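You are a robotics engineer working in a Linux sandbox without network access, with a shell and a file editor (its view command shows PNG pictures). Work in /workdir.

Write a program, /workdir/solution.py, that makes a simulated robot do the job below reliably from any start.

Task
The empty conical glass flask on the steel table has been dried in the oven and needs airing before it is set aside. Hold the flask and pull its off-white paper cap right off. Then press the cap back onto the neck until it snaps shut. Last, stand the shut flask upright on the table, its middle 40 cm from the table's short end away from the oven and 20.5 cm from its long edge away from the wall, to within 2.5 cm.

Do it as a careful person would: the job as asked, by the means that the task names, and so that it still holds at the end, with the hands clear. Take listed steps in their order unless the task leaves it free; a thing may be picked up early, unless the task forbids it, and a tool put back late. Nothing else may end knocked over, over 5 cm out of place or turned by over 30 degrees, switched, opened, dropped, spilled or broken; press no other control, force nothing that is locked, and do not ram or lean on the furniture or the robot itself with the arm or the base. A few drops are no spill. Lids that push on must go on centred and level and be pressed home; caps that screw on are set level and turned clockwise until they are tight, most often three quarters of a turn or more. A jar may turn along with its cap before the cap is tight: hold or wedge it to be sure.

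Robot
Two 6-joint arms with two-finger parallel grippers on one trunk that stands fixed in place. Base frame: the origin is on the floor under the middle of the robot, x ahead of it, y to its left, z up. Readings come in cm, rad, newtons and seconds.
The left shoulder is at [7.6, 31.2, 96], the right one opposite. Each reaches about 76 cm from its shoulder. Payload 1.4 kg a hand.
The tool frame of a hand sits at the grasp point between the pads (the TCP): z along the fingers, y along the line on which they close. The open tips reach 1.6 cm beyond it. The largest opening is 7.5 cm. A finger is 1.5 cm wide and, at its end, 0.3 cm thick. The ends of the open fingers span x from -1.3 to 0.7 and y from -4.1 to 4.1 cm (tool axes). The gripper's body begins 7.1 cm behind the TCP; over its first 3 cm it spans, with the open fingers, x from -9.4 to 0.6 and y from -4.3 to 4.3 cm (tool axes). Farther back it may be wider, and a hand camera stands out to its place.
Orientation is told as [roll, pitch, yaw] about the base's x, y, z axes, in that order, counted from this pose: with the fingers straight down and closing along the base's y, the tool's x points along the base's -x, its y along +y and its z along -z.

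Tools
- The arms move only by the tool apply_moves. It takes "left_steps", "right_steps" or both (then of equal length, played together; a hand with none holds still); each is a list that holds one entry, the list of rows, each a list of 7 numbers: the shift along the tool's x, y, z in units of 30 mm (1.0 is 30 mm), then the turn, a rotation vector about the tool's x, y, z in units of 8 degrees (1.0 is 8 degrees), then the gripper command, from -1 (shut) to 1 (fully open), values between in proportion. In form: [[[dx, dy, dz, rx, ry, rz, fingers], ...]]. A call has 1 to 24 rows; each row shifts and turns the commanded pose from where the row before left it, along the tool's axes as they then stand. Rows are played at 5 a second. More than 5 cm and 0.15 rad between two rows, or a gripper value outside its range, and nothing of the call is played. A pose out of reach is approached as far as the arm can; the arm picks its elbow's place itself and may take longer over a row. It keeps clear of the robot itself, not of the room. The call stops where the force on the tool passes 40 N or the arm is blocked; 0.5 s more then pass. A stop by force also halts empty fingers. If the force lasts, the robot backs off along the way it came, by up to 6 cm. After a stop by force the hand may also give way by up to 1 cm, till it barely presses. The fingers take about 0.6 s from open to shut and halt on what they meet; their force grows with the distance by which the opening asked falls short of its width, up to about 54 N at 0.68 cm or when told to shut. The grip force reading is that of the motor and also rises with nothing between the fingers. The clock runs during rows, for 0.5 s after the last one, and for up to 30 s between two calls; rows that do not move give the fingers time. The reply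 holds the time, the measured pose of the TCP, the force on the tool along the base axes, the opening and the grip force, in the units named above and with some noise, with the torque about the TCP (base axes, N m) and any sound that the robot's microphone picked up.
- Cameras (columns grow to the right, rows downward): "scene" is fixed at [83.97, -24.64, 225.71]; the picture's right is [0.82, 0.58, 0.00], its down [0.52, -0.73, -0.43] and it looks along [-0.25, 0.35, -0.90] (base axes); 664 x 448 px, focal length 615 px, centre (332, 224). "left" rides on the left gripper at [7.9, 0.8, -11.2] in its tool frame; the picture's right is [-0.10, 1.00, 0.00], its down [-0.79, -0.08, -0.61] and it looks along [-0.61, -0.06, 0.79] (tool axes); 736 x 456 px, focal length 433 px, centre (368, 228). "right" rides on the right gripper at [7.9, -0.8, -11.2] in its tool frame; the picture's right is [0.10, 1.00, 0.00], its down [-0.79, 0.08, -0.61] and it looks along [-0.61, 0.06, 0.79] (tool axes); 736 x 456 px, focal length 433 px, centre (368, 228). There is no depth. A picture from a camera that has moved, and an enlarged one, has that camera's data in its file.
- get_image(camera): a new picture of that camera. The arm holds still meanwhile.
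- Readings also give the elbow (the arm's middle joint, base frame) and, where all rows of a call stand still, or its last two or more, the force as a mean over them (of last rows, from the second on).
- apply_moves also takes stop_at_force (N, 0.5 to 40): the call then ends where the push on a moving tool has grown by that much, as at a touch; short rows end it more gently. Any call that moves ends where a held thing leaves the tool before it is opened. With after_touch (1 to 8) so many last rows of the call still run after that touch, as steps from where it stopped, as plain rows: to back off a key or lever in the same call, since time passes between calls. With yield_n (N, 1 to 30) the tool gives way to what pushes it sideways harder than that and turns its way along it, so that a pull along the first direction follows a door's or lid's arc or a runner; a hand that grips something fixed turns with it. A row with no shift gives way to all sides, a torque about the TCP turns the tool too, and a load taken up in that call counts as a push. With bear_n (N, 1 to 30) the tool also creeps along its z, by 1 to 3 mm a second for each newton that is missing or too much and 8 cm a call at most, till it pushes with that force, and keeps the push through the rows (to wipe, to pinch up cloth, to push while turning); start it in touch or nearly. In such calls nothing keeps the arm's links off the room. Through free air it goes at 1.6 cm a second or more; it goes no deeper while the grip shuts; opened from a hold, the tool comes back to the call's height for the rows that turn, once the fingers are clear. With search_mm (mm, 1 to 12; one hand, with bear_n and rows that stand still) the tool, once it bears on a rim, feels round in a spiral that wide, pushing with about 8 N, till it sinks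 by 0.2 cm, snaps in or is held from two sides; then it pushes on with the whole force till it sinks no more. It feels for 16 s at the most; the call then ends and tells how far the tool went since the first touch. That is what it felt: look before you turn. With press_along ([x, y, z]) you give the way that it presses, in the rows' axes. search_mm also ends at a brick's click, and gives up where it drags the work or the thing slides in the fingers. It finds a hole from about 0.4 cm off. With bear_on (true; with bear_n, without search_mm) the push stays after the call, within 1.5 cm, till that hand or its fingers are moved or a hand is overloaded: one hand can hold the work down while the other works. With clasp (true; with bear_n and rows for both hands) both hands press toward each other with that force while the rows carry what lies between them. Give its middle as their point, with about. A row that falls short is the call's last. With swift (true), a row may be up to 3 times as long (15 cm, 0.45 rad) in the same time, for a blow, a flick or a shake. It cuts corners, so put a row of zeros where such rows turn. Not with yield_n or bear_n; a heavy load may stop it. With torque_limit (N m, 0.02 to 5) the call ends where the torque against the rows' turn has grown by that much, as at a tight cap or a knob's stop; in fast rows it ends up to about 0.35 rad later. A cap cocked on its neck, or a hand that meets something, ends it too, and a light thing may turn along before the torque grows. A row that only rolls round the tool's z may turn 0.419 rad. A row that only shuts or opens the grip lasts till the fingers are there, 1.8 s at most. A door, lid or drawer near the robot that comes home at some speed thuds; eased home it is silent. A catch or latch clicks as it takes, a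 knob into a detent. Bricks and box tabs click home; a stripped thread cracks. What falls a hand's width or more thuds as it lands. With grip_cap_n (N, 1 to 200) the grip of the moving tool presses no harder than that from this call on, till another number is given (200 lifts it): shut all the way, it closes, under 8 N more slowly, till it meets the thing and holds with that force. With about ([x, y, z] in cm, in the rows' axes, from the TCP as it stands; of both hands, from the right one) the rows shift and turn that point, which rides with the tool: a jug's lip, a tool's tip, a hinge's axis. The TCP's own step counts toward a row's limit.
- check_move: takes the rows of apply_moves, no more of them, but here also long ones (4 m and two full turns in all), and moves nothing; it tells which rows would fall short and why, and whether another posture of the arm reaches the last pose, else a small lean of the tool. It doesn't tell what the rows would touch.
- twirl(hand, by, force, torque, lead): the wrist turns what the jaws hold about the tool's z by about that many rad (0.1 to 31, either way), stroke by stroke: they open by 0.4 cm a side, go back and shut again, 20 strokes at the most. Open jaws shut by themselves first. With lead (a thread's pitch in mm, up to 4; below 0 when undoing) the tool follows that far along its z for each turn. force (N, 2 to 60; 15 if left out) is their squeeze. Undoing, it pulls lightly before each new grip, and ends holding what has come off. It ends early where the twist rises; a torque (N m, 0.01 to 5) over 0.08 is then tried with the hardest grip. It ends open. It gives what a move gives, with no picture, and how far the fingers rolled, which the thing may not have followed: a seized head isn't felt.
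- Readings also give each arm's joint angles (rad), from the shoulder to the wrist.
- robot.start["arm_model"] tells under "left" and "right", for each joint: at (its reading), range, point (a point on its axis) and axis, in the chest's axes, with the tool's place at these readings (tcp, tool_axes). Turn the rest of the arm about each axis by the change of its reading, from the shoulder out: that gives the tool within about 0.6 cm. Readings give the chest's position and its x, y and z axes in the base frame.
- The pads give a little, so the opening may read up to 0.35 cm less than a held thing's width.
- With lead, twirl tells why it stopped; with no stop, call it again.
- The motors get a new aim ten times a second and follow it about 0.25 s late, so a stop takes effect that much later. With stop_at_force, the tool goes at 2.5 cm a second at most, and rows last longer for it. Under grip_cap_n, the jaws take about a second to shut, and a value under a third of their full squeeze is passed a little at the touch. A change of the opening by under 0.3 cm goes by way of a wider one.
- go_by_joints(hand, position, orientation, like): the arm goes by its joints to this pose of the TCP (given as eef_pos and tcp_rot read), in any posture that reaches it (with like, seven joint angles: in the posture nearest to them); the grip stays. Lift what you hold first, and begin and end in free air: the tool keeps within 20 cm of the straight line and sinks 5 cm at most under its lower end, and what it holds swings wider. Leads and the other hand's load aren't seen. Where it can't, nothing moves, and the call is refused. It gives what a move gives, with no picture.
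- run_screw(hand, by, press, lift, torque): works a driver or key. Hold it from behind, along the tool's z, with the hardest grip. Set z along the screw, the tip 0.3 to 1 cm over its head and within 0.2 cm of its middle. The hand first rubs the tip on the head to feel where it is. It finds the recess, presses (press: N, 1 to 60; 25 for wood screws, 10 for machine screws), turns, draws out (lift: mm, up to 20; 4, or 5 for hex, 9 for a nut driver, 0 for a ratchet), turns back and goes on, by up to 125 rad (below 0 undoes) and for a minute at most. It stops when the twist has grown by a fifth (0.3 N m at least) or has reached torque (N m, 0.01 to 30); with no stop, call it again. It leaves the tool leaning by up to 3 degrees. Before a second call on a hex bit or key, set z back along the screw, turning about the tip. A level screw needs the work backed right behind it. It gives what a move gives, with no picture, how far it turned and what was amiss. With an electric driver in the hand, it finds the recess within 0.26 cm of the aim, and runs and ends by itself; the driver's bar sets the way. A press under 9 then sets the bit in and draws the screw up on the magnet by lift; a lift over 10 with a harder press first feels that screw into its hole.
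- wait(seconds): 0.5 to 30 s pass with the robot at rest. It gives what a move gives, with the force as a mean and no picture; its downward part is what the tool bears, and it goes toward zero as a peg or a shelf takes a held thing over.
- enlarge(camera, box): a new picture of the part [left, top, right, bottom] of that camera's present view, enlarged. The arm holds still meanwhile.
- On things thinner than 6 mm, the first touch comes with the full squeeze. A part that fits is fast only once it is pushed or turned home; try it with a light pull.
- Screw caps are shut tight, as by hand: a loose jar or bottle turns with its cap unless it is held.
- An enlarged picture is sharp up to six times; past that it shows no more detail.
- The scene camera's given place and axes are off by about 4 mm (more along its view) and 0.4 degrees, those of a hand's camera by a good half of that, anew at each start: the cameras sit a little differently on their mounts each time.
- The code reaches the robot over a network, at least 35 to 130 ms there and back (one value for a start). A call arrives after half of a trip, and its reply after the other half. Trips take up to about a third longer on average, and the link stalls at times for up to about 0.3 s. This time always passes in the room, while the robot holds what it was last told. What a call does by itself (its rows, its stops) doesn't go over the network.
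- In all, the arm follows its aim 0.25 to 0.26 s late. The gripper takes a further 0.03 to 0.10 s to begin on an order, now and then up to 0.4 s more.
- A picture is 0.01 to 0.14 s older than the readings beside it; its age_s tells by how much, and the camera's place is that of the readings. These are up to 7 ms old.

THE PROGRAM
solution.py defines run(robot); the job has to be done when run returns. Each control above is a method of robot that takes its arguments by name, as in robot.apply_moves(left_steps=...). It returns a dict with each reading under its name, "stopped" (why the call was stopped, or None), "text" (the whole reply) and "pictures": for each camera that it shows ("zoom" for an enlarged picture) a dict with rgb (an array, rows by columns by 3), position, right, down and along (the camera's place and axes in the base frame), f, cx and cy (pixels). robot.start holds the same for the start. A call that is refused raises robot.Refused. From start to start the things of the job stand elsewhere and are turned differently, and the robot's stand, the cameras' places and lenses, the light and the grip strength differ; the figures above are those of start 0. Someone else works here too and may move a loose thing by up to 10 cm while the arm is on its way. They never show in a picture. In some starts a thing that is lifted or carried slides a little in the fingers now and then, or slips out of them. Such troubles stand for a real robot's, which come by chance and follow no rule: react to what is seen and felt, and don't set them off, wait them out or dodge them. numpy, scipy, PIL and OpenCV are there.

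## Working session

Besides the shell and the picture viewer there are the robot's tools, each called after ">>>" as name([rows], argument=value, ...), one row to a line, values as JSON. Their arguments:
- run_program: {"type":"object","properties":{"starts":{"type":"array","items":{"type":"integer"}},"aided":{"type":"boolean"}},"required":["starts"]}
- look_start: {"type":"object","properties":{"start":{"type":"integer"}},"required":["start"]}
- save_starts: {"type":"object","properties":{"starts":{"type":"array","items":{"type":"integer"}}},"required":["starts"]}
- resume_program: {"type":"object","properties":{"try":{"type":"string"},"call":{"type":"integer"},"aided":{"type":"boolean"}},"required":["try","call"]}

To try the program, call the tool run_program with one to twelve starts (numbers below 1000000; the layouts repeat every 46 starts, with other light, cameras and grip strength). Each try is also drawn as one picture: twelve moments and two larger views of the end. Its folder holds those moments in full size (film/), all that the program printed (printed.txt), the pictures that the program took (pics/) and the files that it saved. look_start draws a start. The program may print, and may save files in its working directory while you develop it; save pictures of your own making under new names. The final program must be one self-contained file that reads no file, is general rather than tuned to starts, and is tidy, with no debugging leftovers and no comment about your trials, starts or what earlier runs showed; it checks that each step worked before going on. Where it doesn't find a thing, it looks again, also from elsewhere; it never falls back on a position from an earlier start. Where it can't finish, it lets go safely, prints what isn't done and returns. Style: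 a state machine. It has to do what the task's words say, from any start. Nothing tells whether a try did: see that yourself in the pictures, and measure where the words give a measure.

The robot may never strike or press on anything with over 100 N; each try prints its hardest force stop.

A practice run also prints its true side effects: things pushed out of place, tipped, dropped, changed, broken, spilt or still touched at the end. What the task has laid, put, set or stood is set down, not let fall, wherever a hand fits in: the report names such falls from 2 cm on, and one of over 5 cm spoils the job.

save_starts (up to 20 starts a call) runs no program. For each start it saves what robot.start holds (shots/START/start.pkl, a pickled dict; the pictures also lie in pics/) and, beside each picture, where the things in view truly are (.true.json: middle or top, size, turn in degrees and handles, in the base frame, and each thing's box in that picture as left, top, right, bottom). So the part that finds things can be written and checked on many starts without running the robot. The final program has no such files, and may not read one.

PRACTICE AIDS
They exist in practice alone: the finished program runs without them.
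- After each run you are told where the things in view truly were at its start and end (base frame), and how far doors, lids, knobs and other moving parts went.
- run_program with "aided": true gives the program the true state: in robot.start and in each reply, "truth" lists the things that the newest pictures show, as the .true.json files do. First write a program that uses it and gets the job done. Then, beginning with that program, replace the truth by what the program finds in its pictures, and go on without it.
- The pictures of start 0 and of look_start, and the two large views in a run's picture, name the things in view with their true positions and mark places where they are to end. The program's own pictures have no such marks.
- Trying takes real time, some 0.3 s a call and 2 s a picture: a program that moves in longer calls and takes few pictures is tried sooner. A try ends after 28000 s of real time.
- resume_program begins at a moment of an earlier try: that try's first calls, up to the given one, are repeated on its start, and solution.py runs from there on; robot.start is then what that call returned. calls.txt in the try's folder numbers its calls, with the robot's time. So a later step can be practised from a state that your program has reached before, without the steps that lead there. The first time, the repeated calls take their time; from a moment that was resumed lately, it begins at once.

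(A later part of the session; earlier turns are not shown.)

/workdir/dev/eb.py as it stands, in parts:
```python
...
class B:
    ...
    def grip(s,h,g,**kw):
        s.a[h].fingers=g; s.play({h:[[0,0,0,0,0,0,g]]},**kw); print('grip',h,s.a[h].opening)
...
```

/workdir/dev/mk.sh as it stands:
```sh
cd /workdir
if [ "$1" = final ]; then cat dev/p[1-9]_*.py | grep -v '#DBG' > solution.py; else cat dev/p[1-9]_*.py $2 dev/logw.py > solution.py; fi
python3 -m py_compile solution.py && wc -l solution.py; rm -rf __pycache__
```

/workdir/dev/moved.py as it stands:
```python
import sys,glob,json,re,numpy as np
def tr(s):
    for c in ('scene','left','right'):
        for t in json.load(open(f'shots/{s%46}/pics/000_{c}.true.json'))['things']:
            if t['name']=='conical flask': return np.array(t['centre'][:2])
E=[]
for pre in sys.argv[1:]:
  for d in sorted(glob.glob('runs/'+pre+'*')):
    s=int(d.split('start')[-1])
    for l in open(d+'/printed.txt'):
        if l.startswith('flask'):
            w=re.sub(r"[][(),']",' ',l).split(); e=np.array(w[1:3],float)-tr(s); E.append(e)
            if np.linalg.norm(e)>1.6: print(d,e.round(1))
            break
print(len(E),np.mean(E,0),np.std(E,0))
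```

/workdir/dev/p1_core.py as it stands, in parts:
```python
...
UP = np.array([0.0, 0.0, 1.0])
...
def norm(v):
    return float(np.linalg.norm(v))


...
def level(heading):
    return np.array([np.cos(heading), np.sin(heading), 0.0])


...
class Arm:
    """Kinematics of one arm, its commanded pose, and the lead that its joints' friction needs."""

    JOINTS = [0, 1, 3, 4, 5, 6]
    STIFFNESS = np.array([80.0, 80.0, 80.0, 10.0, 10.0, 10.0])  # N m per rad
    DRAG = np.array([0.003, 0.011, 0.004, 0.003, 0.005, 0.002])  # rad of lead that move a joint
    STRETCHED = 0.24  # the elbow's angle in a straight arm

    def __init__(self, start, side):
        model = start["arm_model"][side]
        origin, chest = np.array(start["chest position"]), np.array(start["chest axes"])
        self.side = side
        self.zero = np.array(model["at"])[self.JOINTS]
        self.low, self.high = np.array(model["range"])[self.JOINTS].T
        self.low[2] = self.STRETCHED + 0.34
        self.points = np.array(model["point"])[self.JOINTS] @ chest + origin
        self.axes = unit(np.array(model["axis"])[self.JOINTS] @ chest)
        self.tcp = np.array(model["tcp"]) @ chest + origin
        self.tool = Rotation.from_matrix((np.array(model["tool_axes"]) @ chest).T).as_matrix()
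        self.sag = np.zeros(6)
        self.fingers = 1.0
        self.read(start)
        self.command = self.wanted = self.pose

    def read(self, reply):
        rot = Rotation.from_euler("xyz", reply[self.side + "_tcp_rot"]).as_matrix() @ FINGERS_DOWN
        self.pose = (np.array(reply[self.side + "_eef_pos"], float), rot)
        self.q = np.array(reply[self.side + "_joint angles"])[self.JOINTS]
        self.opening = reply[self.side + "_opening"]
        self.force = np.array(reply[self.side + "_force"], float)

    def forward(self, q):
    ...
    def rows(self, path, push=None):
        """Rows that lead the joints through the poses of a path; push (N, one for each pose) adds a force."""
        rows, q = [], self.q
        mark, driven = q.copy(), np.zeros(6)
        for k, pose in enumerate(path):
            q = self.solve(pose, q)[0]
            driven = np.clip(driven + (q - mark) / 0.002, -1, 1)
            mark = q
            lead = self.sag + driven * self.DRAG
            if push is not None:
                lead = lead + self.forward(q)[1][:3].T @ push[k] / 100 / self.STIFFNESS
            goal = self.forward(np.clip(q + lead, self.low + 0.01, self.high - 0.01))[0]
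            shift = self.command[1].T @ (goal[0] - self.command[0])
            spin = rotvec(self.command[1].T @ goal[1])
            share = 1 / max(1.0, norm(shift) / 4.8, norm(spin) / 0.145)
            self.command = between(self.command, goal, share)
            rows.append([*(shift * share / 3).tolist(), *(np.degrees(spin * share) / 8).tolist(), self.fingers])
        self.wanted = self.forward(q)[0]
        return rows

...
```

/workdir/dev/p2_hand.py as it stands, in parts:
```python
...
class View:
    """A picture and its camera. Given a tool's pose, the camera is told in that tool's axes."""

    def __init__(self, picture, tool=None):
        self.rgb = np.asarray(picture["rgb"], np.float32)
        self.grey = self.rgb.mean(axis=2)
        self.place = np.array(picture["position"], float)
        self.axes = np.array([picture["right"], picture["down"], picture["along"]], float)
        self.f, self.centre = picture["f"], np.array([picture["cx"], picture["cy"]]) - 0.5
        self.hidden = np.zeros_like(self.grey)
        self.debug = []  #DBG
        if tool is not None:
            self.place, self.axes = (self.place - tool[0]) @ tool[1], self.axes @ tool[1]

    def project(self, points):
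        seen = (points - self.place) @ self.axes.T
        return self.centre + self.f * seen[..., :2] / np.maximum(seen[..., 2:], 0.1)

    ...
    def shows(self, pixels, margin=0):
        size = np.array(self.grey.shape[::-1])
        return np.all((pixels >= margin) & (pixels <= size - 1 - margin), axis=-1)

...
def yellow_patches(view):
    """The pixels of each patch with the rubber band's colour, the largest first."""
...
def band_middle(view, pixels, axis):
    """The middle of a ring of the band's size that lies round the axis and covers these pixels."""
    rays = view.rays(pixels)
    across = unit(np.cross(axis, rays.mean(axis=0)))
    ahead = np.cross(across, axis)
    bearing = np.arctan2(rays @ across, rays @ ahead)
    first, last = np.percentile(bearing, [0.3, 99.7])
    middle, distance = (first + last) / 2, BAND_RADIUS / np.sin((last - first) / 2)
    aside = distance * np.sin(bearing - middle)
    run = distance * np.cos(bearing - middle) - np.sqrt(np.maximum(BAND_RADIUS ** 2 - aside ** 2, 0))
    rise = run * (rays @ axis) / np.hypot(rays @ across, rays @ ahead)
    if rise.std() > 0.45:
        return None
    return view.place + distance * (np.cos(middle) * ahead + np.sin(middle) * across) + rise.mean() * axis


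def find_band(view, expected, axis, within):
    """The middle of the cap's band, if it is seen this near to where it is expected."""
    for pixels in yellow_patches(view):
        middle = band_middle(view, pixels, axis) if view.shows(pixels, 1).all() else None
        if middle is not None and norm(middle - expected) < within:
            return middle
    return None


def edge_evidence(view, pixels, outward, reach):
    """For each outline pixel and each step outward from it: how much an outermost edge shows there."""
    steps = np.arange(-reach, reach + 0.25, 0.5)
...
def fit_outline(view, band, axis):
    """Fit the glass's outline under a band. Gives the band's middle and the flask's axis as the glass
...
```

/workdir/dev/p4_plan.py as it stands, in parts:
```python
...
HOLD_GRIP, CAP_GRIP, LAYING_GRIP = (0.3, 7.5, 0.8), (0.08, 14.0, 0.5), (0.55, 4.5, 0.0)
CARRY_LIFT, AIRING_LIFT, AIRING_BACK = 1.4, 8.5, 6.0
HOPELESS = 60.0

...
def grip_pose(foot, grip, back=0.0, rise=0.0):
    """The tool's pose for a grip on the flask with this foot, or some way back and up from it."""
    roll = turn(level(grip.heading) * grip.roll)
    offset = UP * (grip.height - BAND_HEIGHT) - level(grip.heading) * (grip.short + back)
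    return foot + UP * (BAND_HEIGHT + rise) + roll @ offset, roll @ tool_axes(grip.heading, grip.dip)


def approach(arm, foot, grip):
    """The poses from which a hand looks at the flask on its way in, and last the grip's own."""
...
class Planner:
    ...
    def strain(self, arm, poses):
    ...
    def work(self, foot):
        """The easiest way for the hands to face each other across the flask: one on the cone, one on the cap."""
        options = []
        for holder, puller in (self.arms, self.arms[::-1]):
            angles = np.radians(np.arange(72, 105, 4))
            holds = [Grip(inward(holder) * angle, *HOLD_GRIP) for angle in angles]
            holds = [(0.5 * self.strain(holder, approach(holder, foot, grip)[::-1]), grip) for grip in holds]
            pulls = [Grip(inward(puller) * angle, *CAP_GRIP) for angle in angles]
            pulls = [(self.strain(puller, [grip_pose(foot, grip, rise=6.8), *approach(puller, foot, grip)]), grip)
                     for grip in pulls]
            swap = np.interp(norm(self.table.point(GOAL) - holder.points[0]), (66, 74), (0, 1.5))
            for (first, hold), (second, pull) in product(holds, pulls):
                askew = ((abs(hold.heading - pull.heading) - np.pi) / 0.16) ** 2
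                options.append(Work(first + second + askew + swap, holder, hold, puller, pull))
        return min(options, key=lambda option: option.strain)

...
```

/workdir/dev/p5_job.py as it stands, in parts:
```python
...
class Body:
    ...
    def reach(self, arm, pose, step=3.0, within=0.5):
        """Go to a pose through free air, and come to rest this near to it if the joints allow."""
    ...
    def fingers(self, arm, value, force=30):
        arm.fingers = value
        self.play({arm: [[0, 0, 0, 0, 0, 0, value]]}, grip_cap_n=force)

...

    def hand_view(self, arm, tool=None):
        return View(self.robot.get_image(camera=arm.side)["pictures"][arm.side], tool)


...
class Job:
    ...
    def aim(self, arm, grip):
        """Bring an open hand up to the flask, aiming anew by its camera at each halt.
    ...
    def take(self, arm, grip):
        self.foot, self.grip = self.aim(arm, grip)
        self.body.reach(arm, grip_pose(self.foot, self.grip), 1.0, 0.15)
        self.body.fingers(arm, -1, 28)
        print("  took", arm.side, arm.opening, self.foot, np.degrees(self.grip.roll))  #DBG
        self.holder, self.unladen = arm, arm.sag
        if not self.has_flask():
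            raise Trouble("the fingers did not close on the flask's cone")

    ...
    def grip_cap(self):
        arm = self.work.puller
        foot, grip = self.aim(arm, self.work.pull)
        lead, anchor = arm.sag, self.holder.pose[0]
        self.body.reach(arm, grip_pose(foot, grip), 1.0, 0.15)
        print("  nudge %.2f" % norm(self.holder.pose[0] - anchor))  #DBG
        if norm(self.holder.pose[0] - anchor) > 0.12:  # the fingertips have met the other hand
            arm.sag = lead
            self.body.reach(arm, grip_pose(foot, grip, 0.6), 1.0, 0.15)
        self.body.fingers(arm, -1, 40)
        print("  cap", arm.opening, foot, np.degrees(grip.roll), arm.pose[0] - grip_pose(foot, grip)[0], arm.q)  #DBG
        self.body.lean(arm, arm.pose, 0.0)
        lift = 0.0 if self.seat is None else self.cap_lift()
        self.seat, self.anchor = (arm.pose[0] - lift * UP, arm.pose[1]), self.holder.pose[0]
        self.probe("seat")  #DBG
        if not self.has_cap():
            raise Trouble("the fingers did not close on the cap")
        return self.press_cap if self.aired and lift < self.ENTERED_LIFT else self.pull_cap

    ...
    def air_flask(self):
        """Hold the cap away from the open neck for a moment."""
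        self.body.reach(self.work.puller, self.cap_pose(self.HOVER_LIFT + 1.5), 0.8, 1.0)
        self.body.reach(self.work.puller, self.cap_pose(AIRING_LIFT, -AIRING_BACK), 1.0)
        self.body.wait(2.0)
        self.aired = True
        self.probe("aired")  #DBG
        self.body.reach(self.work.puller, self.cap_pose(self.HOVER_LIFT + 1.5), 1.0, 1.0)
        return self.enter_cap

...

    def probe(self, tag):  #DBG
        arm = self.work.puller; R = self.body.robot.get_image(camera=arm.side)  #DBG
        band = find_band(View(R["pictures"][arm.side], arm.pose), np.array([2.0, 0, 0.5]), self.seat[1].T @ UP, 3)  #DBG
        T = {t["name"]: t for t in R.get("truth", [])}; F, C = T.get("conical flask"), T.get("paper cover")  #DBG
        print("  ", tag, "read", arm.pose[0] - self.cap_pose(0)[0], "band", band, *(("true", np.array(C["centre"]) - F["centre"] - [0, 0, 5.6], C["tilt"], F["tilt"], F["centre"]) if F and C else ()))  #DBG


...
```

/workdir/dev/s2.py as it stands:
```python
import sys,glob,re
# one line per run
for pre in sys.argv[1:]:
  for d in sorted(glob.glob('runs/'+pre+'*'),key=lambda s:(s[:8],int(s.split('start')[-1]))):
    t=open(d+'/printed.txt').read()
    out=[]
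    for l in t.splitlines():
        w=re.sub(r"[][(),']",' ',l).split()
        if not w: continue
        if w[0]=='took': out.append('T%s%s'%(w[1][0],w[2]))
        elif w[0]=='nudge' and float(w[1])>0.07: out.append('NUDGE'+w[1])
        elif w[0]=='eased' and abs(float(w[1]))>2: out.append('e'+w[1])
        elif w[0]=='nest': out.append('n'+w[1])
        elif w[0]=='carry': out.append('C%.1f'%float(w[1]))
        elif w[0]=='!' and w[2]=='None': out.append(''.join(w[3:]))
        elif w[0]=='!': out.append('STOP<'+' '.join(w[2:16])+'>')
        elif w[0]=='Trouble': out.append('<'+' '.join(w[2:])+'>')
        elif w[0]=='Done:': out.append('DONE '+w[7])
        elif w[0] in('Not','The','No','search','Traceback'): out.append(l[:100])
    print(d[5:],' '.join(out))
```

View /workdir/dev/m1.png

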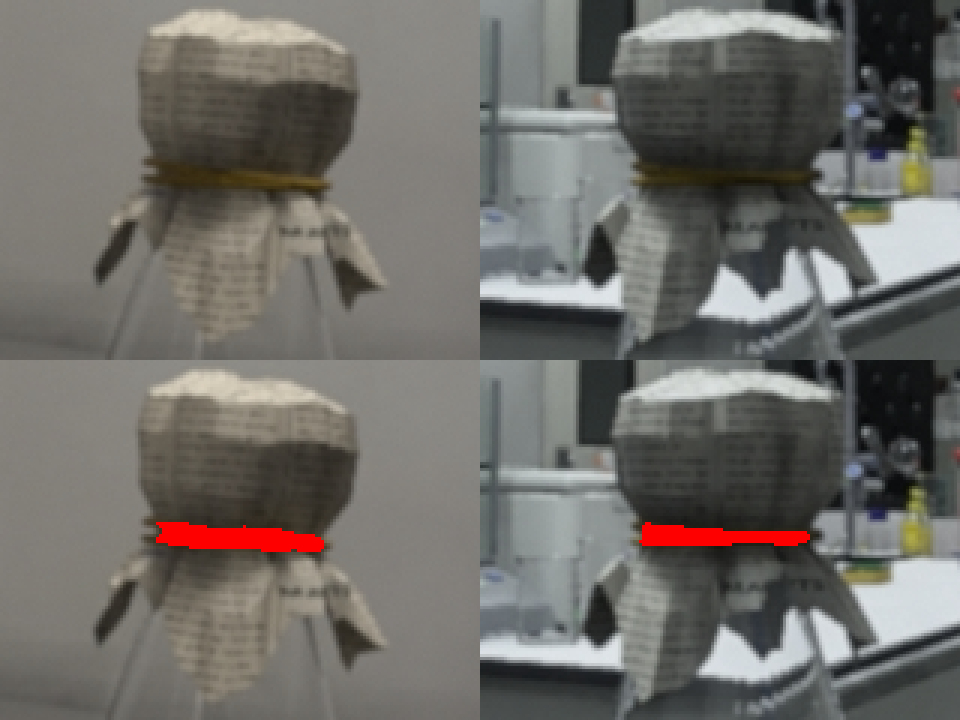

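```bash
cd /workdir; cat > dev/t14.py <<'E'
import sys,glob,json,cv2,numpy as np
from multiprocessing import Pool
src=''.join(open(f'dev/{n}').read() for n in ('p1_core.py','p2_hand.py'))
exec(src)
def load(f):
    j=json.load(open(f[:-3]+'json')); j['rgb']=cv2.imread(f)[...,::-1]; return j
def one(f):
    v=View(load(f))
    b=find_band(v,v.place+22*v.axes[2],UP,18)
    if b is None or not v.shows(v.project(b-8*UP)) or b[2]>104.5: return None
    fit,ax,ev=fit_outline(v,b,UP)
    d0,d1=norm(b-v.place),norm(fit-v.place)
    return d0,d1,ev,4.4*v.f/d1-4.4*v.f/d0
fs=[f for p in sys.argv[1:] for f in glob.glob(f'runs/{p}*/pics/*_[lr]*.png') if '/000_' not in f]
with Pool(4) as p: R=p.map(one,fs)
A=np.array([r for r in R if r is not None and r[2]>0.3])
for lo,hi in ((10,19),(19,25),(25,40)):
    a=A[(A[:,1]>lo)&(A[:,1]<=hi)]
    print(lo,hi,len(a),'px',np.percentile(a[:,3],[0,5,25,50,75,95,100]).round(1),'rel',np.percentile(a[:,0]/a[:,1],[0,5,25,50,75,95,100]).round(3))
E
nproc; time OMP_NUM_THREADS=1 python3 dev/t14.py 026 030 031
```

```text
2Traceback (most recent call last):
  File "/workdir/dev/t14.py", line 19, in <module>
    print(lo,hi,len(a),'px',np.percentile(a[:,3],[0,5,25,50,75,95,100]).round(1),'rel',np.percentile(a[:,0]/a[:,1],[0,5,25,50,75,95,100]).round(3))
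                            ~~~~~~~~~~~~~^^^^^^^^^^^^^^^^^^^^^^^^^^^^^^
    return _quantile_unchecked(
        a, q, axis, out, overwrite_input, method, keepdims, weights)
    return _ureduce(a,
                    func=_quantile_ureduce_func,
    ...<5 lines>...
                    overwrite_input=overwrite_input,
                    method=method)
    r = func(a, **kwargs)
    result = _quantile(arr,
                       quantiles=q,
    ...<2 lines>...
                       out=out,
                       weights=wgt)
    slices_having_nans = np.isnan(arr[-1, ...])
                                  ~~~^^^^^^^^^
IndexError: index -1 is out of bounds for axis 0 with size 0

real	0m43.470s
user	1m16.418s
sys	0m7.324s
```

```bash
cd /workdir; cat dev/lg.py; python3 dev/lg.py 030_start213 right 24 36
```

```text
import sys; sys.path.insert(0,'dev')
from ds import *
L,P=pics(sys.argv[1]); h=sys.argv[2]; o='left' if h=='right' else 'right'
for i in range(len(L))[int(sys.argv[3]):int(sys.argv[4]) if len(sys.argv)>4 else None]:
    n,kw,r=L[i]
    if 'left_opening' in r:
        print(i,r['t'],len(kw.get(h+'_steps',[[]])[0]),*r[h+'_eef_pos'],'q',*np.array(r[h+'_joint angles'])[[0,1,3,4,5,6]].round(2),'o',r[h+'_opening'],'F',*r[h+'_force'],'|',*r[o+'_eef_pos'],r[o+'_opening'],r.get('heard',''),r.get('stopped') or '')
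    else:
        c=thing(r,'paper cover'); f=thing(r,'conical flask'); print(i,n,c and (c['centre'],c['tilt']),f and (f['centre'],f['tilt']))
24 54.4 4 74.71 -4.5 98.64 q 0.36 1.14 0.58 0.1 1.58 0.0 o 5.5 F 10.1 4.3 -1.9 | 33.12 31.06 110.74 7.51  
25 55.7 3 74.51 -4.3 98.68 q 0.36 1.14 0.6 0.1 1.58 0.0 o 5.5 F 11.1 3.3 0.5 | 33.12 31.06 110.74 7.51  
26 57.2 4 74.48 -4.42 99.35 q 0.36 1.13 0.59 0.11 1.58 0.0 o 5.5 F 14.3 5.6 -0.6 | 33.13 31.06 110.74 7.51  
27 58.5 3 74.47 -4.54 98.92 q 0.36 1.13 0.6 0.1 1.58 0.0 o 5.5 F 14.8 6.1 -0.5 | 33.13 31.05 110.74 7.51  
28 59.6 0 74.42 -4.42 98.9 q 0.36 1.13 0.6 0.1 1.58 0.0 o 5.5 F 8.3 3.3 -0.7 | 33.13 31.06 110.74 7.51  
29 60.5 0 74.42 -4.42 98.9 q 0.36 1.13 0.6 0.1 1.58 0.0 o 5.5 F 7.0 1.6 -0.9 | 32.96 30.98 110.97 7.51  
30 61.5 2 74.33 -4.44 98.57 q 0.36 1.13 0.61 0.11 1.58 0.0 o 5.5 F -3.8 -1.2 -1.9 | 32.96 30.97 110.98 7.51  
31 62.5 2 74.23 -4.41 98.47 q 0.36 1.13 0.6 0.13 1.58 0.0 o 5.5 F -15.6 -5.5 -1.4 | 32.96 30.97 110.99 7.51  
32 63.5 2 74.35 -4.61 98.38 q 0.36 1.13 0.6 0.12 1.58 0.0 o 5.5 F -9.0 -2.9 -0.2 | 32.96 30.97 111.0 7.51  
33 64.5 2 74.34 -4.68 98.58 q 0.36 1.14 0.57 0.15 1.58 0.0 o 5.51 F -9.3 -4.0 -2.0 | 32.96 30.97 111.0 7.51  
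34 65.6 1 74.49 -4.62 98.35 q 0.36 1.14 0.59 0.12 1.58 0.0 o 7.47 F 7.9 2.3 0.6 | 32.96 30.97 111.01 7.51  
35 68.2 10 63.65 -8.43 104.99 q 0.36 0.49 1.48 -0.15 1.57 0.0 o 7.47 F 6.3 2.4 0.9 | 32.96 30.97 111.02 7.51  
```

```bash
cd /workdir; sed -i 's/((10,19),(19,25),(25,40))/((10,23),(23,28),(28,40))/; s/Pool(4)/Pool(2)/' dev/t14.py; OMP_NUM_THREADS=1 python3 dev/t14.py 026 030 031; python3 dev/moved.py 026 030 031
```

```text
10 23 93 px [-3.6 -2.3 -0.5  1.   2.5  4.4  5. ] rel [0.959 0.974 0.994 1.011 1.027 1.049 1.057]
23 28 85 px [-3.5 -2.3 -0.7  1.3  2.6  4.2  4.9] rel [0.958 0.973 0.992 1.016 1.034 1.055 1.065]
28 40 107 px [-3.2 -2.1  0.   1.5  3.1  5.3  8.1] rel [0.952 0.969 1.    1.024 1.051 1.093 1.147]
runs/026_start200 [-1.9  0.3]
36 [-0.00611111 -0.07333333] [0.56033858 0.49882083]
```

```bash
cd /workdir; python3 - <<'E'
import re
def sub(f,a,b):
    s=open(f).read(); assert s.count(a)==1,(f,a,s.count(a)); open(f,'w').write(s.replace(a,b))
sub('dev/p2_hand.py','first, last = np.percentile(bearing, [0.3, 99.7])\n','first, last = np.percentile(bearing, [0.3, 99.7]) + np.array([-0.7, 0.7]) / view.f\n')
sub('dev/p2_hand.py','''    """The middle of the cap's band, if it is seen this near to where it is expected."""
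    for pixels in yellow_patches(view):
        middle = band_middle(view, pixels, axis) if view.shows(pixels, 1).all() else None
        if middle is not None and norm(middle - expected) < within:
            return middle
    return None
''','''    """The middle of the cap's band, if it is seen this near to where it is expected.
    Its distance, which is told from its width, may be off by a tenth on top of that."""
    for pixels in yellow_patches(view):
        middle = band_middle(view, pixels, axis) if view.shows(pixels, 1).all() else None
        if middle is not None:
            scale = np.clip(norm(expected - view.place) / norm(middle - view.place), 0.88, 1.08)
            if norm(view.place + scale * (middle - view.place) - expected) < within:
                return middle
    return None
''')
sub('dev/p1_core.py','''        self.low[2] = self.STRETCHED + 0.34
''','''        self.ends = self.low + 0.01, self.high - 0.01
        self.low[2] = self.STRETCHED + self.LEAST_BEND
''')
sub('dev/p1_core.py','''    STRETCHED = 0.24  # the elbow's angle in a straight arm
''','''    STRETCHED, LEAST_BEND = 0.24, 0.34  # the elbow's angle in a straight arm, and how far it is kept from that
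''')
sub('dev/p1_core.py','np.clip(q + lead, self.low + 0.01, self.high - 0.01)','np.clip(q + lead, *self.ends)')
E
python3 - <<'E'
import pickle
s=pickle.load(open('/workdir/shots/0/start.pkl','rb'))
print(s['arm_model']['left']['range'])
E
```

```text
[[-2.58309, 3.01942], [-1.53589, 2.05949], [0.0, 0.0], [0.03491, 3.05433], [-1.53589, 1.53589], [0.03491, 3.10669], [-2.05949, 2.05949]]
```

```bash
cd /workdir; python3 - <<'E'
def sub(f,a,b):
    s=open(f).read(); assert s.count(a)==1,(f,a,s.count(a)); open(f,'w').write(s.replace(a,b))
sub('dev/p1_core.py','''    """A picture and its camera. Given a tool's pose, the camera is told in that tool's axes."""

    def __init__(self, picture, tool=None):''','''    """A picture, its camera and the parts of it that the robot hides."""

    def __init__(self, picture):''')
sub('dev/p1_core.py','''        if tool is not None:
            self.place, self.axes = (self.place - tool[0]) @ tool[1], self.axes @ tool[1]
''','')
sub('dev/p1_core.py','''reply[self.side + "_force"], float)
''','''reply[self.side + "_force"], float)  #DBG
''')
sub('dev/p5_job.py','''    def hand_view(self, arm, tool=None):
        return View(self.robot.get_image(camera=arm.side)["pictures"][arm.side], tool)''','''    def hand_view(self, arm):
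        return View(self.robot.get_image(camera=arm.side)["pictures"][arm.side])''')
s=open('dev/p5_job.py').read()
L=s.split('\n'); i=next(k for k,l in enumerate(L) if 'def probe' in l)
del L[i-1:i+5]
L=[l for l in L if 'self.probe(' not in l]
open('dev/p5_job.py','w').write('\n'.join(L))
sub('dev/p5_job.py','''        self.foot, self.grip = self.aim(arm, grip)
        self.body.reach(arm, grip_pose(self.foot, self.grip), 1.0, 0.15)
        self.body.fingers(arm, -1, 28)
        print("  took", arm.side, arm.opening, self.foot, np.degrees(self.grip.roll))  #DBG
''','''        """Close a hand on the flask's cone."""
        self.foot, grip = self.aim(arm, grip)
        pose = grip_pose(self.foot, grip)
        self.body.reach(arm, pose, 1.0, 0.15)
        self.grip = grip._replace(short=grip.short + (pose[0] - arm.pose[0]) @ level(grip.heading))
        self.body.fingers(arm, -1, 28)
        print("  took", arm.side, arm.opening, self.foot, np.degrees(self.grip.roll), "short %.2f" % self.grip.short)  #DBG
''')
sub('dev/p4_plan.py','''CARRY_LIFT, AIRING_LIFT, AIRING_BACK = 1.4, 8.5, 6.0
HOPELESS = 60.0''','''CARRY_LIFT = 1.4  # of the flask over the table
RAISED_LIFT, AIRING_LIFT, AIRING_BACK = 6.8, 8.5, 6.0  # of the cap from its seat
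HOPELESS = 60.0  # a strain''')
sub('dev/p4_plan.py','''            pulls = [(self.strain(puller, [grip_pose(foot, grip, rise=6.8), *approach(puller, foot, grip)]), grip)
''','''            pulls = [(self.strain(puller, [grip_pose(foot, grip, rise=RAISED_LIFT), *approach(puller, foot, grip)]), grip)
''')
s=open('dev/p5_job.py').read(); open('dev/p5_job.py','w').write(s.replace('self.HOVER_LIFT + 1.5','RAISED_LIFT'))
E
tail -16 dev/p5_job.py; sh dev/mk.sh dev; grep -v '^$' runs/031_start224/printed.txt | tail -22; python3 dev/lg.py 031_start224 right 88
```

```text
            ("the cap has not been pulled off", self.aired),
            ("the cap is not snapped shut", self.body.cap_shut),
            ("the flask does not stand at its place", self.flask is not None and self.miss() < 2.5)) if not done]
        print("Not done: " + "; ".join(undone) + "." if undone else
              f"Done: the flask is aired, shut and {self.miss():.1f} cm from its place.")

    def probe(self, tag):  #DBG
        arm = self.work.puller; R = self.body.robot.get_image(camera=arm.side)  #DBG
        band = find_band(View(R["pictures"][arm.side], arm.pose), np.array([2.0, 0, 0.5]), self.seat[1].T @ UP, 3)  #DBG
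        T = {t["name"]: t for t in R.get("truth", [])}; F, C = T.get("conical flask"), T.get("paper cover")  #DBG
        print("  ", tag, "read", arm.pose[0] - self.cap_pose(0)[0], "band", band, *(("true", np.array(C["centre"]) - F["centre"] - [0, 0, 5.6], C["tilt"], F["tilt"], F["centre"]) if F and C else ()))  #DBG


def run(robot):
    np.set_printoptions(precision=2, suppress=True, linewidth=200)  #DBG
    Job(robot).run()
1119 solution.py
   ! 107.0 None snap []
  slide -1 0.0 -0.06
   pressed read [ 0.   -0.01 -0.06] band [1.82 0.15 0.87]
STATE release_cap
STATE carry_over
  carry 1.1918305625353258 [67.26 -4.6  90.73] [94.22 21.96 17.19] 0
  leg 5.86 [-0.2   0.09 -0.09]
  leg 5.86 [-0.39 -0.04 -0.14]
  leg 5.04 [0.04 0.06 0.72]
  carried 4.68 [ 66.71  -4.91 100.36] [ 0.39  0.7   1.31 -0.16  1.58  0.01] [-0.    0.02 -0.01  0.02 -0.   -0.01]
STATE set_down
   ! 133.8 None pop []
  down 0.0 [0.24 0.22 2.17] 3.7
  down 1.5 [0.25 0.27 2.1 ] 4.0
  down 3.0 [0.24 0.21 1.98] 5.0
STATE let_go
   ! 139.3 None snap []
STATE survey
flask [67.58 -5.44 90.  ] [40.34 20.38]
STATE decide
STATE report
Done: the flask is aired, shut and 0.4 cm from its place.
88 117.6 2 51.15 2.62 98.92 q 0.38 0.73 1.16 0.51 0.43 -0.76 o 5.86 F 1.0 1.1 -2.4 | 33.17 30.94 110.73 7.48  
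89 118.6 2 51.31 2.7 99.22 q 0.37 0.73 1.16 0.5 0.43 -0.76 o 5.86 F -3.0 0.2 -3.3 | 33.17 30.94 110.74 7.48  
90 119.4 1 51.25 2.85 99.97 q 0.38 0.73 1.13 0.52 0.42 -0.77 o 5.86 F 9.7 2.3 -0.3 | 33.17 30.94 110.74 7.48  
91 121.5 8 54.85 0.85 99.54 q 0.35 0.62 1.4 0.07 0.64 -0.41 o 5.86 F 9.1 3.0 -1.3 | 33.17 30.95 110.75 7.48  
92 124.5 12 60.33 -2.17 99.49 q 0.36 0.59 1.48 -0.15 1.09 -0.16 o 5.86 F 2.4 -0.5 0.1 | 33.18 30.96 110.76 7.48  
93 127.5 12 66.55 -4.83 100.35 q 0.39 0.7 1.3 -0.15 1.58 0.01 o 5.04 F -9.6 -3.4 -1.9 | 33.18 30.96 110.77 7.48  
94 128.5 2 66.56 -4.75 100.44 q 0.4 0.7 1.3 -0.15 1.59 0.01 o 4.68 F 1.2 -0.2 1.6 | 33.2 30.94 110.8 7.48  
95 129.5 2 66.65 -4.85 100.4 q 0.39 0.7 1.31 -0.16 1.58 0.01 o 4.68 F -4.0 -2.8 1.2 | 33.2 30.94 110.8 7.48  
96 130.5 2 66.59 -4.65 100.38 q 0.4 0.7 1.31 -0.16 1.58 0.01 o 4.68 F -9.5 -4.9 -0.4 | 33.2 30.94 110.8 7.48  
97 131.5 2 66.71 -4.91 100.36 q 0.39 0.7 1.31 -0.16 1.58 0.01 o 4.68 F -1.4 -0.2 2.8 | 33.21 30.94 110.81 7.48  
98 133.8 6 66.95 -4.69 100.4 q 0.39 0.7 1.35 -0.26 1.58 0.01 o 4.64 F -0.6 0.8 3.7 | 33.21 30.95 110.81 7.48 pop 
99 135.5 6 66.96 -4.64 100.33 q 0.4 0.7 1.36 -0.28 1.58 0.01 o 4.64 F 0.3 0.9 4.0 | 33.21 30.95 110.82 7.48  
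100 137.3 6 66.95 -4.7 100.21 q 0.39 0.7 1.36 -0.28 1.58 0.02 o 4.64 F -1.1 0.4 5.0 | 33.21 30.95 110.82 7.48  
101 138.3 2 66.96 -4.61 100.57 q 0.4 0.7 1.37 -0.29 1.58 0.02 o 4.64 F 0.3 -0.2 -0.5 | 33.21 30.95 110.83 7.48  
102 139.3 1 66.94 -4.64 100.46 q 0.4 0.7 1.37 -0.29 1.58 0.02 o 7.44 F 4.2 1.4 -0.4 | 33.21 30.96 110.83 7.48 snap 
103 142.1 10 55.72 -9.22 104.31 q 0.4 0.21 1.94 -0.38 1.58 0.02 o 7.44 F 2.0 0.4 -2.9 | 33.21 30.96 110.84 7.48  
104 144.9 11 32.92 -31.05 110.83 q -0.38 -0.44 1.86 1.01 0.85 -0.64 o 7.44 F -1.4 2.7 -4.8 | 33.22 30.96 110.84 7.48  
105 get_image None NoneTraceback (most recent call last):
  File "<stdin>", line 3, in <module>
  File "<stdin>", line 2, in sub
AssertionError: ('dev/p1_core.py', '    """A picture and its camera. Given a tool\'s pose, the camera is told in that tool\'s axes."""\n\n    def __init__(self, picture, tool=None):', 0)
```

>>> run_program(starts=[213,223,236,237,238,239,240,241,242,243,244,245])

```text
start 213: the program ran to its end; ended at 227 s after 150 calls; force stops 0; side effects: none; picture: runs/032_start213/film.png
truly, at the start (base frame, cm): conical flask middle [75.6, -4.5, 97.1], turned -72.0 degrees; prep table top top [82.4, -20.0, 90.0], turned -90.0 degrees; petri dish middle [70.0, 30.0, 90.7], turned 90.0 degrees
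truly, at the end (base frame, cm): conical flask middle [72.9, 0.0, 97.1], turned -88.0 degrees; prep table top top [82.4, -20.0, 90.0], turned -90.0 degrees; lab oven door middle [64.1, -47.3, 125.5], turned to 0.0 degrees (shut 0.0, open 110.0); petri dish middle [70.0, 30.0, 90.7], turned 90.0 degrees
truly, parts that move: lab oven door turns from 0 (shut) to 110 (open) degrees: 0 at the start, 0 to 0 on the way, 0 at the end

start 223: the program ran to its end; ended at 137 s after 101 calls; force stops 0; side effects: none; picture: runs/032_start223/film.png
truly, at the start (base frame, cm): conical flask middle [63.1, 1.9, 97.1], turned 168.0 degrees; prep table top top [90.0, 17.4, 90.0], turned 0.0 degrees; sample box lid middle [76.6, 35.0, 94.1], turned -180.0 degrees; petri dish middle [40.0, 5.0, 90.7], turned -180.0 degrees; sample box middle [76.6, 35.0, 92.3], turned -180.0 degrees; paper cover middle [63.1, 1.9, 102.7], turned 168.0 degrees; oven flex middle [88.3, 47.7, 104.2]
truly, at the end (base frame, cm): conical flask middle [69.9, 7.9, 97.1], turned -124.0 degrees; prep table top top [90.0, 17.4, 90.0], turned 0.0 degrees; petri dish middle [40.0, 5.0, 90.7], turned -180.0 degrees; paper cover middle [69.9, 7.9, 102.7], turned -124.0 degrees

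start 236: the program ran to its end; ended at 103 s after 73 calls; force stops 0; side effects: none; picture: runs/032_start236/film.png
truly, at the start (base frame, cm): conical flask middle [57.0, -5.7, 97.1], turned -105.0 degrees; prep table top top [90.0, 12.4, 90.0], turned 0.0 degrees; sample box lid middle [65.0, 26.3, 94.1], turned -180.0 degrees; sample box middle [65.0, 26.3, 92.3], turned -180.0 degrees; petri dish middle [40.0, 0.0, 90.7], turned -180.0 degrees; paper cover middle [57.0, -5.7, 102.7], turned -105.0 degrees; oven flex middle [88.3, 42.7, 104.2]
truly, at the end (base frame, cm): conical flask middle [69.4, 3.3, 97.1], turned -164.0 degrees; prep table top top [90.0, 12.4, 90.0], turned 0.0 degrees; sample box lid middle [65.0, 26.3, 94.1], turned -180.0 degrees; petri dish middle [40.0, 0.0, 90.7], turned -180.0 degrees; sample box middle [65.0, 26.3, 92.3], turned -180.0 degrees

start 237: the program ran to its end; ended at 99 s after 72 calls; force stops 0; side effects: none; picture: runs/032_start237/film.png
truly, at the start (base frame, cm): conical flask middle [57.2, -0.3, 97.1], turned -143.0 degrees; prep table top top [77.4, -35.0, 90.0], turned -90.0 degrees; petri dish middle [65.0, 15.0, 90.7], turned 90.0 degrees; paper cover middle [57.2, -0.3, 102.7], turned -143.0 degrees
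truly, at the end (base frame, cm): conical flask middle [67.8, -15.1, 97.1], turned 156.0 degrees; prep table top top [77.4, -35.0, 90.0], turned -90.0 degrees; paper cover middle [67.8, -15.1, 102.7], turned 156.0 degrees; petri dish middle [65.0, 15.0, 90.7], turned 90.0 degrees; lab oven door middle [59.1, -62.3, 125.5], turned to 0.0 degrees (shut 0.0, open 110.0)
truly, parts that move: lab oven door turns from 0 (shut) to 110 (open) degrees: 0 at the start, 0 to 0 on the way, 0 at the end

start 238: the program ran to its end; ended at 105 s after 75 calls; force stops 0; side effects: none; picture: runs/032_start238/film.png
truly, at the start (base frame, cm): conical flask middle [54.7, 6.1, 97.1], turned 95.0 degrees; prep table top top [90.0, 12.4, 90.0], turned 0.0 degrees; sample box lid middle [65.0, 37.4, 94.1], turned 180.0 degrees; sample box middle [65.0, 37.4, 92.3], turned -180.0 degrees; paper cover middle [54.7, 6.1, 102.7], turned 95.0 degrees; petri dish middle [40.0, 0.0, 90.7], turned -180.0 degrees; oven flex middle [88.3, 42.7, 104.2]
truly, at the end (base frame, cm): conical flask middle [69.9, 3.3, 97.1], turned 157.0 degrees; prep table top top [90.0, 12.4, 90.0], turned 0.0 degrees; sample box lid middle [65.0, 37.4, 94.1], turned 180.0 degrees; petri dish middle [40.0, 0.0, 90.7], turned -180.0 degrees; sample box middle [65.0, 37.4, 92.3], turned -180.0 degrees

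start 239: the program ran to its end; ended at 138 s after 101 calls; force stops 0; side effects: none; picture: runs/032_start239/film.png
truly, at the start (base frame, cm): conical flask middle [63.6, -8.3, 97.1], turned -155.0 degrees; prep table top top [77.4, -25.0, 90.0], turned -90.0 degrees; petri dish middle [65.0, 25.0, 90.7], turned 90.0 degrees; paper cover middle [63.6, -8.3, 102.7], turned -155.0 degrees; lab oven heat dial middle [57.4, -68.0, 97.2], turned to -0.0 degrees (shut 0.0, open 270.0)
truly, at the end (base frame, cm): conical flask middle [67.6, -5.1, 97.1], turned 135.0 degrees; prep table top top [77.4, -25.0, 90.0], turned -90.0 degrees; lab oven door middle [59.1, -52.3, 125.5], turned to 0.0 degrees (shut 0.0, open 110.0); petri dish middle [65.0, 25.0, 90.7], turned 90.0 degrees; paper cover middle [67.6, -5.1, 102.7], turned 135.0 degrees
truly, parts that move: lab oven heat dial turns from 0 (shut) to 270 (open) degrees: -0 at the start, -0 to -0 on the way, -0 at the end; lab oven door turns from 0 (shut) to 110 (open) degrees: 0 at the start, 0 to 0 on the way, 0 at the end

start 240: the program ran to its end; ended at 147 s after 101 calls; force stops 0; side effects: none; picture: runs/032_start240/film.png
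truly, at the start (base frame, cm): conical flask middle [70.4, 8.6, 97.1], turned 100.0 degrees; prep table top top [77.4, -25.0, 90.0], turned -90.0 degrees; petri dish middle [65.0, 25.0, 90.7], turned 90.0 degrees; paper cover middle [70.4, 8.6, 102.7], turned 100.0 degrees
truly, at the end (base frame, cm): conical flask middle [68.5, -4.9, 97.1], turned 44.0 degrees; prep table top top [77.4, -25.0, 90.0], turned -90.0 degrees; lab oven door middle [59.1, -52.3, 125.5], turned to 0.0 degrees (shut 0.0, open 110.0); petri dish middle [65.0, 25.0, 90.7], turned 90.0 degrees; paper cover middle [68.5, -4.9, 102.7], turned 43.0 degrees
truly, parts that move: lab oven door turns from 0 (shut) to 110 (open) degrees: 0 at the start, 0 to 0 on the way, 0 at the end

start 241: the program ran to its end; ended at 97 s after 68 calls; force stops 0; side effects: none; picture: runs/032_start241/film.png
truly, at the start (base frame, cm): conical flask middle [54.5, -2.6, 97.1], turned -131.0 degrees; sample box lid middle [65.0, 19.3, 94.1], turned -180.0 degrees; sample box middle [65.0, 19.3, 92.3], turned -180.0 degrees; petri dish middle [40.0, 0.0, 90.7], turned -180.0 degrees; paper cover middle [54.5, -2.6, 102.7], turned -131.0 degrees; oven flex middle [88.3, 42.7, 104.2]
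truly, at the end (base frame, cm): conical flask middle [70.0, 3.5, 97.1], turned 166.0 degrees; prep table top top [90.0, 12.4, 90.0], turned 0.0 degrees; sample box lid middle [65.0, 19.3, 94.1], turned -180.0 degrees; petri dish middle [40.0, 0.0, 90.7], turned -180.0 degrees; sample box middle [65.0, 19.3, 92.3], turned -180.0 degrees

start 242: the program ran to its end; ended at 340 s after 268 calls; force stops 0; side effects: none; picture: runs/032_start242/film.png
truly, at the start (base frame, cm): conical flask middle [51.9, 7.8, 97.1], turned 75.0 degrees; prep table top top [90.0, 12.4, 90.0], turned 0.0 degrees; sample box lid middle [68.8, 30.0, 94.1], turned -180.0 degrees; paper cover middle [51.9, 7.8, 102.7], turned 75.0 degrees; sample box middle [68.8, 30.0, 92.3], turned -180.0 degrees; petri dish middle [40.0, 0.0, 90.7], turned -180.0 degrees; oven flex middle [88.3, 42.7, 104.2]
truly, at the end (base frame, cm): conical flask middle [64.3, 4.1, 97.1], turned 134.0 degrees; prep table top top [90.0, 12.4, 90.0], turned 0.0 degrees; petri dish middle [40.0, 0.0, 90.7], turned -180.0 degrees; sample box lid middle [68.8, 30.0, 94.1], turned -180.0 degrees; sample box middle [68.8, 30.0, 92.3], turned -180.0 degrees; paper cover middle [64.3, 4.1, 102.7], turned 134.0 degrees

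start 243: the program ran to its end; ended at 174 s after 123 calls; force stops 0; side effects: none; picture: runs/032_start243/film.png
truly, at the start (base frame, cm): conical flask middle [60.0, -6.9, 97.1], turned -180.0 degrees; prep table top top [95.0, 17.4, 90.0], turned 0.0 degrees; petri dish middle [45.0, 5.0, 90.7], turned -180.0 degrees; paper cover middle [60.0, -6.9, 102.7], turned -180.0 degrees; sample box lid middle [70.0, 20.1, 94.1], turned -180.0 degrees
truly, at the end (base frame, cm): conical flask middle [74.3, 7.5, 97.1], turned -97.0 degrees; prep table top top [95.0, 17.4, 90.0], turned 0.0 degrees; petri dish middle [45.0, 5.0, 90.7], turned -180.0 degrees; sample box lid middle [70.0, 20.1, 94.1], turned -180.0 degrees; sample box middle [70.0, 20.1, 92.3], turned -180.0 degrees

start 244: the program ran to its end; ended at 141 s after 106 calls; force stops 0; side effects: none; picture: runs/032_start244/film.png
truly, at the start (base frame, cm): conical flask middle [62.4, 7.8, 97.1], turned -36.0 degrees; prep table top top [86.5, -26.6, 90.0], turned -45.0 degrees; petri dish middle [42.4, 0.0, 90.7], turned 135.0 degrees; paper cover middle [62.4, 7.8, 102.7], turned -36.0 degrees
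truly, at the end (base frame, cm): conical flask middle [65.7, -19.2, 97.1], turned -132.0 degrees; prep table top top [86.5, -26.6, 90.0], turned -45.0 degrees; paper cover middle [65.7, -19.2, 102.7], turned -132.0 degrees; petri dish middle [42.4, 0.0, 90.7], turned 135.0 degrees

start 245: the program ran to its end; ended at 150 s after 106 calls; force stops 0; side effects: none; picture: runs/032_start245/film.png
truly, at the start (base frame, cm): conical flask middle [59.7, 8.3, 97.1], turned 112.0 degrees; prep table top top [90.0, 22.4, 90.0], turned 0.0 degrees; petri dish middle [40.0, 10.0, 90.7], turned -180.0 degrees; sample box lid middle [65.0, 36.9, 94.1], turned -180.0 degrees; sample box middle [65.0, 36.9, 92.3], turned -180.0 degrees
truly, at the end (base frame, cm): conical flask middle [71.3, 13.1, 97.1], turned 173.0 degrees; prep table top top [90.0, 22.4, 90.0], turned 0.0 degrees; petri dish middle [40.0, 10.0, 90.7], turned -180.0 degrees; sample box lid middle [65.0, 36.9, 94.1], turned -180.0 degrees; sample box middle [65.0, 36.9, 92.3], turned -180.0 degrees; paper cover middle [71.3, 13.1, 102.7], turned 175.0 degrees
```

```bash
cd /workdir; python3 dev/s2.py 032; grep -v '^$' runs/032_start242/printed.txt | grep -v "slide\|eased\|down" | cut -c1-170 | head -150
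```

```text
032_start213 Tr5.73 C3.8 Tl5.97 pop n3.25 snap Tr5.29 C2.8 pop <carry_over: the flask slipped> snap Tr5.42 C2.8 DONE 0.5
032_start223 Tr5.48 C0.7 Tl5.73 pop n3.43 snap C1.3 DONE 0.3
032_start236 Tr5.79 pop n3.27 snap C2.3 DONE 0.7
032_start237 Tr5.98 pop n3.32 snap C1.1 DONE 0.5
032_start238 Tl6.1 pop n3.37 snap C1.4 DONE 0.4
032_start239 Tr5.89 C0.5 Tr5.7 pop n3.38 snap C1.2 DONE 0.2
032_start240 Tl5.85 C0.8 Tr6.0 pop n3.40 snap C1.1 DONE 0.3
032_start241 Tr5.85 pop n3.31 snap C3.9 DONE 0.5
032_start242 Tl5.54 pop n3.48 snap C1.5 search None search [ 68.67   3.37 105.09] Tl4.89 C6.0 <carry_over: the flask slipped> search None search [83.16 23.31 99.87] <decide: no hand can carry the flask from where it is seen> search None search [ 66.89   6.88 103.75] Tl5.61 C1.1 search None search [ 70.97   4.81 105.  ] Tl5.03 C16.1 search None search None search None search [ 64.35   5.98 103.74] Tl5.64 C1.1 <carry_over: the flask slipped> STOP<stopped in row 5 left hand : the arm was blocked; the commanded pose> search None search [ 71.68   5.08 104.64] Tl5.01 C16.6 search None search None search None search [ 65.85   7.64 103.48] DONE 0.8
032_start243 Tr5.46 C0.6 Tl5.73 pop n3.51 snap Tl5.3 C5.0 DONE 0.9
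032_start244 Tl5.86 C1.5 Tr5.7 pop n3.38 snap C1.2 DONE 0.4
032_start245 Tr5.72 C0.8 Tl5.7 pop n3.40 snap C1.3 pop snap DONE 1.4
STATE unfold
STATE survey
flask [51.34  8.64 90.  ] [21.77 25.71]
STATE decide
work 1.7901982925152868 left [-92.    88.    17.19] [51.34  8.64 90.  ]
STATE hold_flask
  look left 0 band [ 1.15 -1.72 -0.33] fit [-0.46  0.71  0.06] roll -2.5 ev 0.77
  look left 1 band [ 0.29 -0.85  0.48] fit [ 0.02  0.25 -0.11] roll -3.3 ev 0.53
  look left 2 band [-0.19 -0.73  0.65] fit [ 0.09  0.51 -0.23] roll -3.2 ev 0.62
  took left 5.54 [52.    7.44 90.45] -3.247693692484584
STATE press_flask
STATE grip_cap
  look right 0 band [-0.51  0.24  2.44] fit [0.44 0.92 0.14] roll -6.3 ev 0.52
  look right 1 band [ 0.1  -1.61 -0.99] fit [0.09 0.42 0.04] roll -8.8 ev 0.55
  look right 2 band [ 0.38 -0.61 -0.1 ] fit [0. 0. 0.] roll -8.8 ev 0.00
  nudge 0.01
  cap 4.56 [51.62  8.32 91.7 ] -8.774931319503665 [-0.18  0.06  0.08] [ 0.46  0.6   1.41 -0.27  0.5  -0.3 ]
   seat read [ 0. -0.  0.] band [ 2.1  -0.16  0.63]
STATE pull_cap
   ! 39.1 None pop []
STATE air_flask
   aired read [-0.09 -5.95  8.49] band [ 1.81 -0.12  1.18]
STATE enter_cap
   hover read [ 0.01 -0.01  5.09] band [ 2.09 -0.11  0.65]
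  nest 3.48
   level read [ 0.19 -0.18  1.62] band [ 2.18 -0.17  0.54]
STATE press_cap
   ! 70.5 None snap []
   pressed read [-0.04  0.02 -0.12] band [ 2.1  -0.15  0.58]
STATE release_cap
STATE carry_over
  carry 1.5081117992822992 [70.25  2.3  90.45] [-90.02 -22.62  17.19] 0
  leg 5.49 [-0.13 -0.04 -0.32]
  leg 5.49 [-0.34  0.06 -0.28]
  leg 5.2 [-0.09 -0.02 -0.14]
  carried 5.2 [69.45  2.43 99.29] [ 0.41  0.88  1.02 -0.03  1.56  0.06] [ 0.   -0.   -0.01 -0.01 -0.   -0.  ]
STATE let_go
STATE survey
STATE search
search None
search [ 68.67   3.37 105.09]
STATE survey
flask [74.47  1.18 90.  ] [44.87 18.16]
STATE decide
STATE pick_up
  look left 0 band [-4.43  0.92 -0.41] fit [ 0.22 -0.12  0.07] roll -3.2 ev 0.70
  look left 1 band [-1.7  0.9  0.2] fit [-0.31  0.12 -0.07] roll -3.1 ev 0.75
  look left 2 band [ 1.01 -0.42  0.78] fit [-0.54  0.32 -0.36] roll -3.4 ev 0.71
  took left 4.89 [70.17  2.18 90.08] -3.409314046785252
STATE carry_over
  carry 5.979217877499454 [65.29  4.5  90.08] [-22.84 -22.62  11.46] 0
  leg 4.89 [-0.11 -0.01  0.09]
  leg 4.89 [-0.09  0.11  0.11]
Trouble in carry_over: the flask slipped
STATE recover
STATE let_go
STATE survey
STATE search
search None
search [83.16 23.31 99.87]
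STATE survey
flask [83.16 23.31 90.  ] [53.64 40.27]
STATE decide
Trouble in decide: no hand can carry the flask from where it is seen
STATE recover
STATE survey
STATE search
search None
search [ 66.89   6.88 103.75]
STATE survey
flask [64.95  4.48 90.  ] [35.37 21.49]
STATE decide
STATE pick_up
  look left 0 band [ 1.24 -0.75 -0.57] fit [-0.12  0.06 -0.1 ] roll -3.4 ev 0.75
  look left 1 band [ 0.94 -0.14  0.28] fit [-0.45  0.2  -0.11] roll -3.2 ev 0.71
  look left 2 band [ 1.01 -0.41  0.64] fit [-0.84  0.42 -0.43] roll -3.4 ev 0.65
  took left 5.61 [66.13  4.15 89.71] -3.3989298054310892
STATE carry_over
  carry 1.0684558858259139 [70.76  3.17 89.71] [-23.39 -22.62  20.05] 0
  leg 5.61 [-0.08  0.12  0.53]
  leg 5.43 [-0.08  0.07 -0.  ]
  leg 5.28 [-0.11  0.01  0.03]
  carried 5.28 [70.19  3.06 98.72] [0.39 0.94 0.9  0.08 1.54 0.05] [ 0.   -0.01 -0.   -0.02  0.   -0.  ]
STATE let_go
STATE survey
STATE search
search None
search [ 70.97   4.81 105.  ]
STATE survey
flask [76.12  2.1  90.  ] [46.53 19.07]
STATE decide
STATE pick_up
  look left 0 band [-4.81  0.86 -0.33] fit [ 0.33 -0.19 -0.04] roll -3.1 ev 0.67
  look left 1 band [-1.44  0.85  0.26] fit [-0.32  0.13 -0.07] roll -3.2 ev 0.70
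  look left 2 band [ 0.68 -0.26  0.52] fit [-0.48  0.22 -0.27] roll -3.4 ev 0.66
  took left 5.03 [71.68  2.91 89.98] -3.4331945393064367
STATE carry_over
  carry 16.10298705323536 [65.14  4.31 89.98] [-21.69 -22.62  11.46] 0
  leg 5.03 [-0.08  0.04  0.19]
  leg 5.03 [-0.07 -0.06  0.05]
  leg 5.03 [ 0.   -0.05  0.16]
  carried 5.03 [64.43  4.47 99.58] [ 0.41  0.62  1.54 -0.4   1.58  0.06] [-0.   -0.02  0.01 -0.04 -0.   -0.  ]
STATE let_go
STATE survey
STATE search
search None
search None
STATE survey
STATE search
search None
search [ 64.35   5.98 103.74]
STATE survey
flask [63.86  4.97 90.  ] [34.28 21.99]
STATE decide
STATE pick_up
  look left 0 band [ 1.4  -0.88 -0.63] fit [-0.41  0.22 -0.06] roll -3.2 ev 0.68
  look left 1 band [ 0.79 -0.25  0.3 ] fit [-0.4   0.11 -0.09] roll -3.0 ev 0.70
  look left 2 band [ 0.89 -0.25  0.52] fit [-0.6   0.31 -0.34] roll -3.6 ev 0.70
  took left 5.64 [64.96  4.5  89.67] -3.5875293074579875
STATE carry_over
  carry 1.0583143474895402 [70.69  3.03 89.67] [-23.39 -22.62  20.05] 0
  leg 5.64 [-0.05 -0.02  0.36]
  leg 5.64 [-0.06  0.13  0.04]
Trouble in carry_over: the flask slipped
STATE recover
   ! 282.3 stopped in row 5 (left hand): the arm was blocked; the commanded pose is now the measured one None []
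STATE let_go
STATE survey
STATE search
search None
search [ 71.68   5.08 104.64]
STATE survey
flask [75.95  1.58 90.  ] [46.36 18.55]
STATE decide
STATE pick_up
  look left 0 band [-4.45  0.67 -0.39] fit [ 0.06 -0.01  0.01] roll -3.2 ev 0.72
  look left 1 band [-1.6   0.89  0.22] fit [-0.32  0.09 -0.07] roll -2.9 ev 0.69
  look left 2 band [ 0.87 -0.28  0.69] fit [-0.57  0.28 -0.34] roll -3.6 ev 0.67
  took left 5.01 [71.49  2.45 90.01] -3.628130663509031
STATE carry_over
  carry 16.58095049691553 [65.12  4.37 90.01] [-22.11 -22.62  11.46] 0
  leg 5.0 [-0.09  0.06  0.1 ]
  leg 5.0 [0.11 0.03 0.08]
  leg 5.0 [-0.01 -0.01  0.12]
  carried 5.0 [64.36  4.39 99.7 ] [ 0.41  0.62  1.54 -0.4   1.57  0.07] [ 0.   -0.02  0.   -0.03  0.   -0.  ]
STATE let_go
STATE survey
STATE search
search None
search None
```

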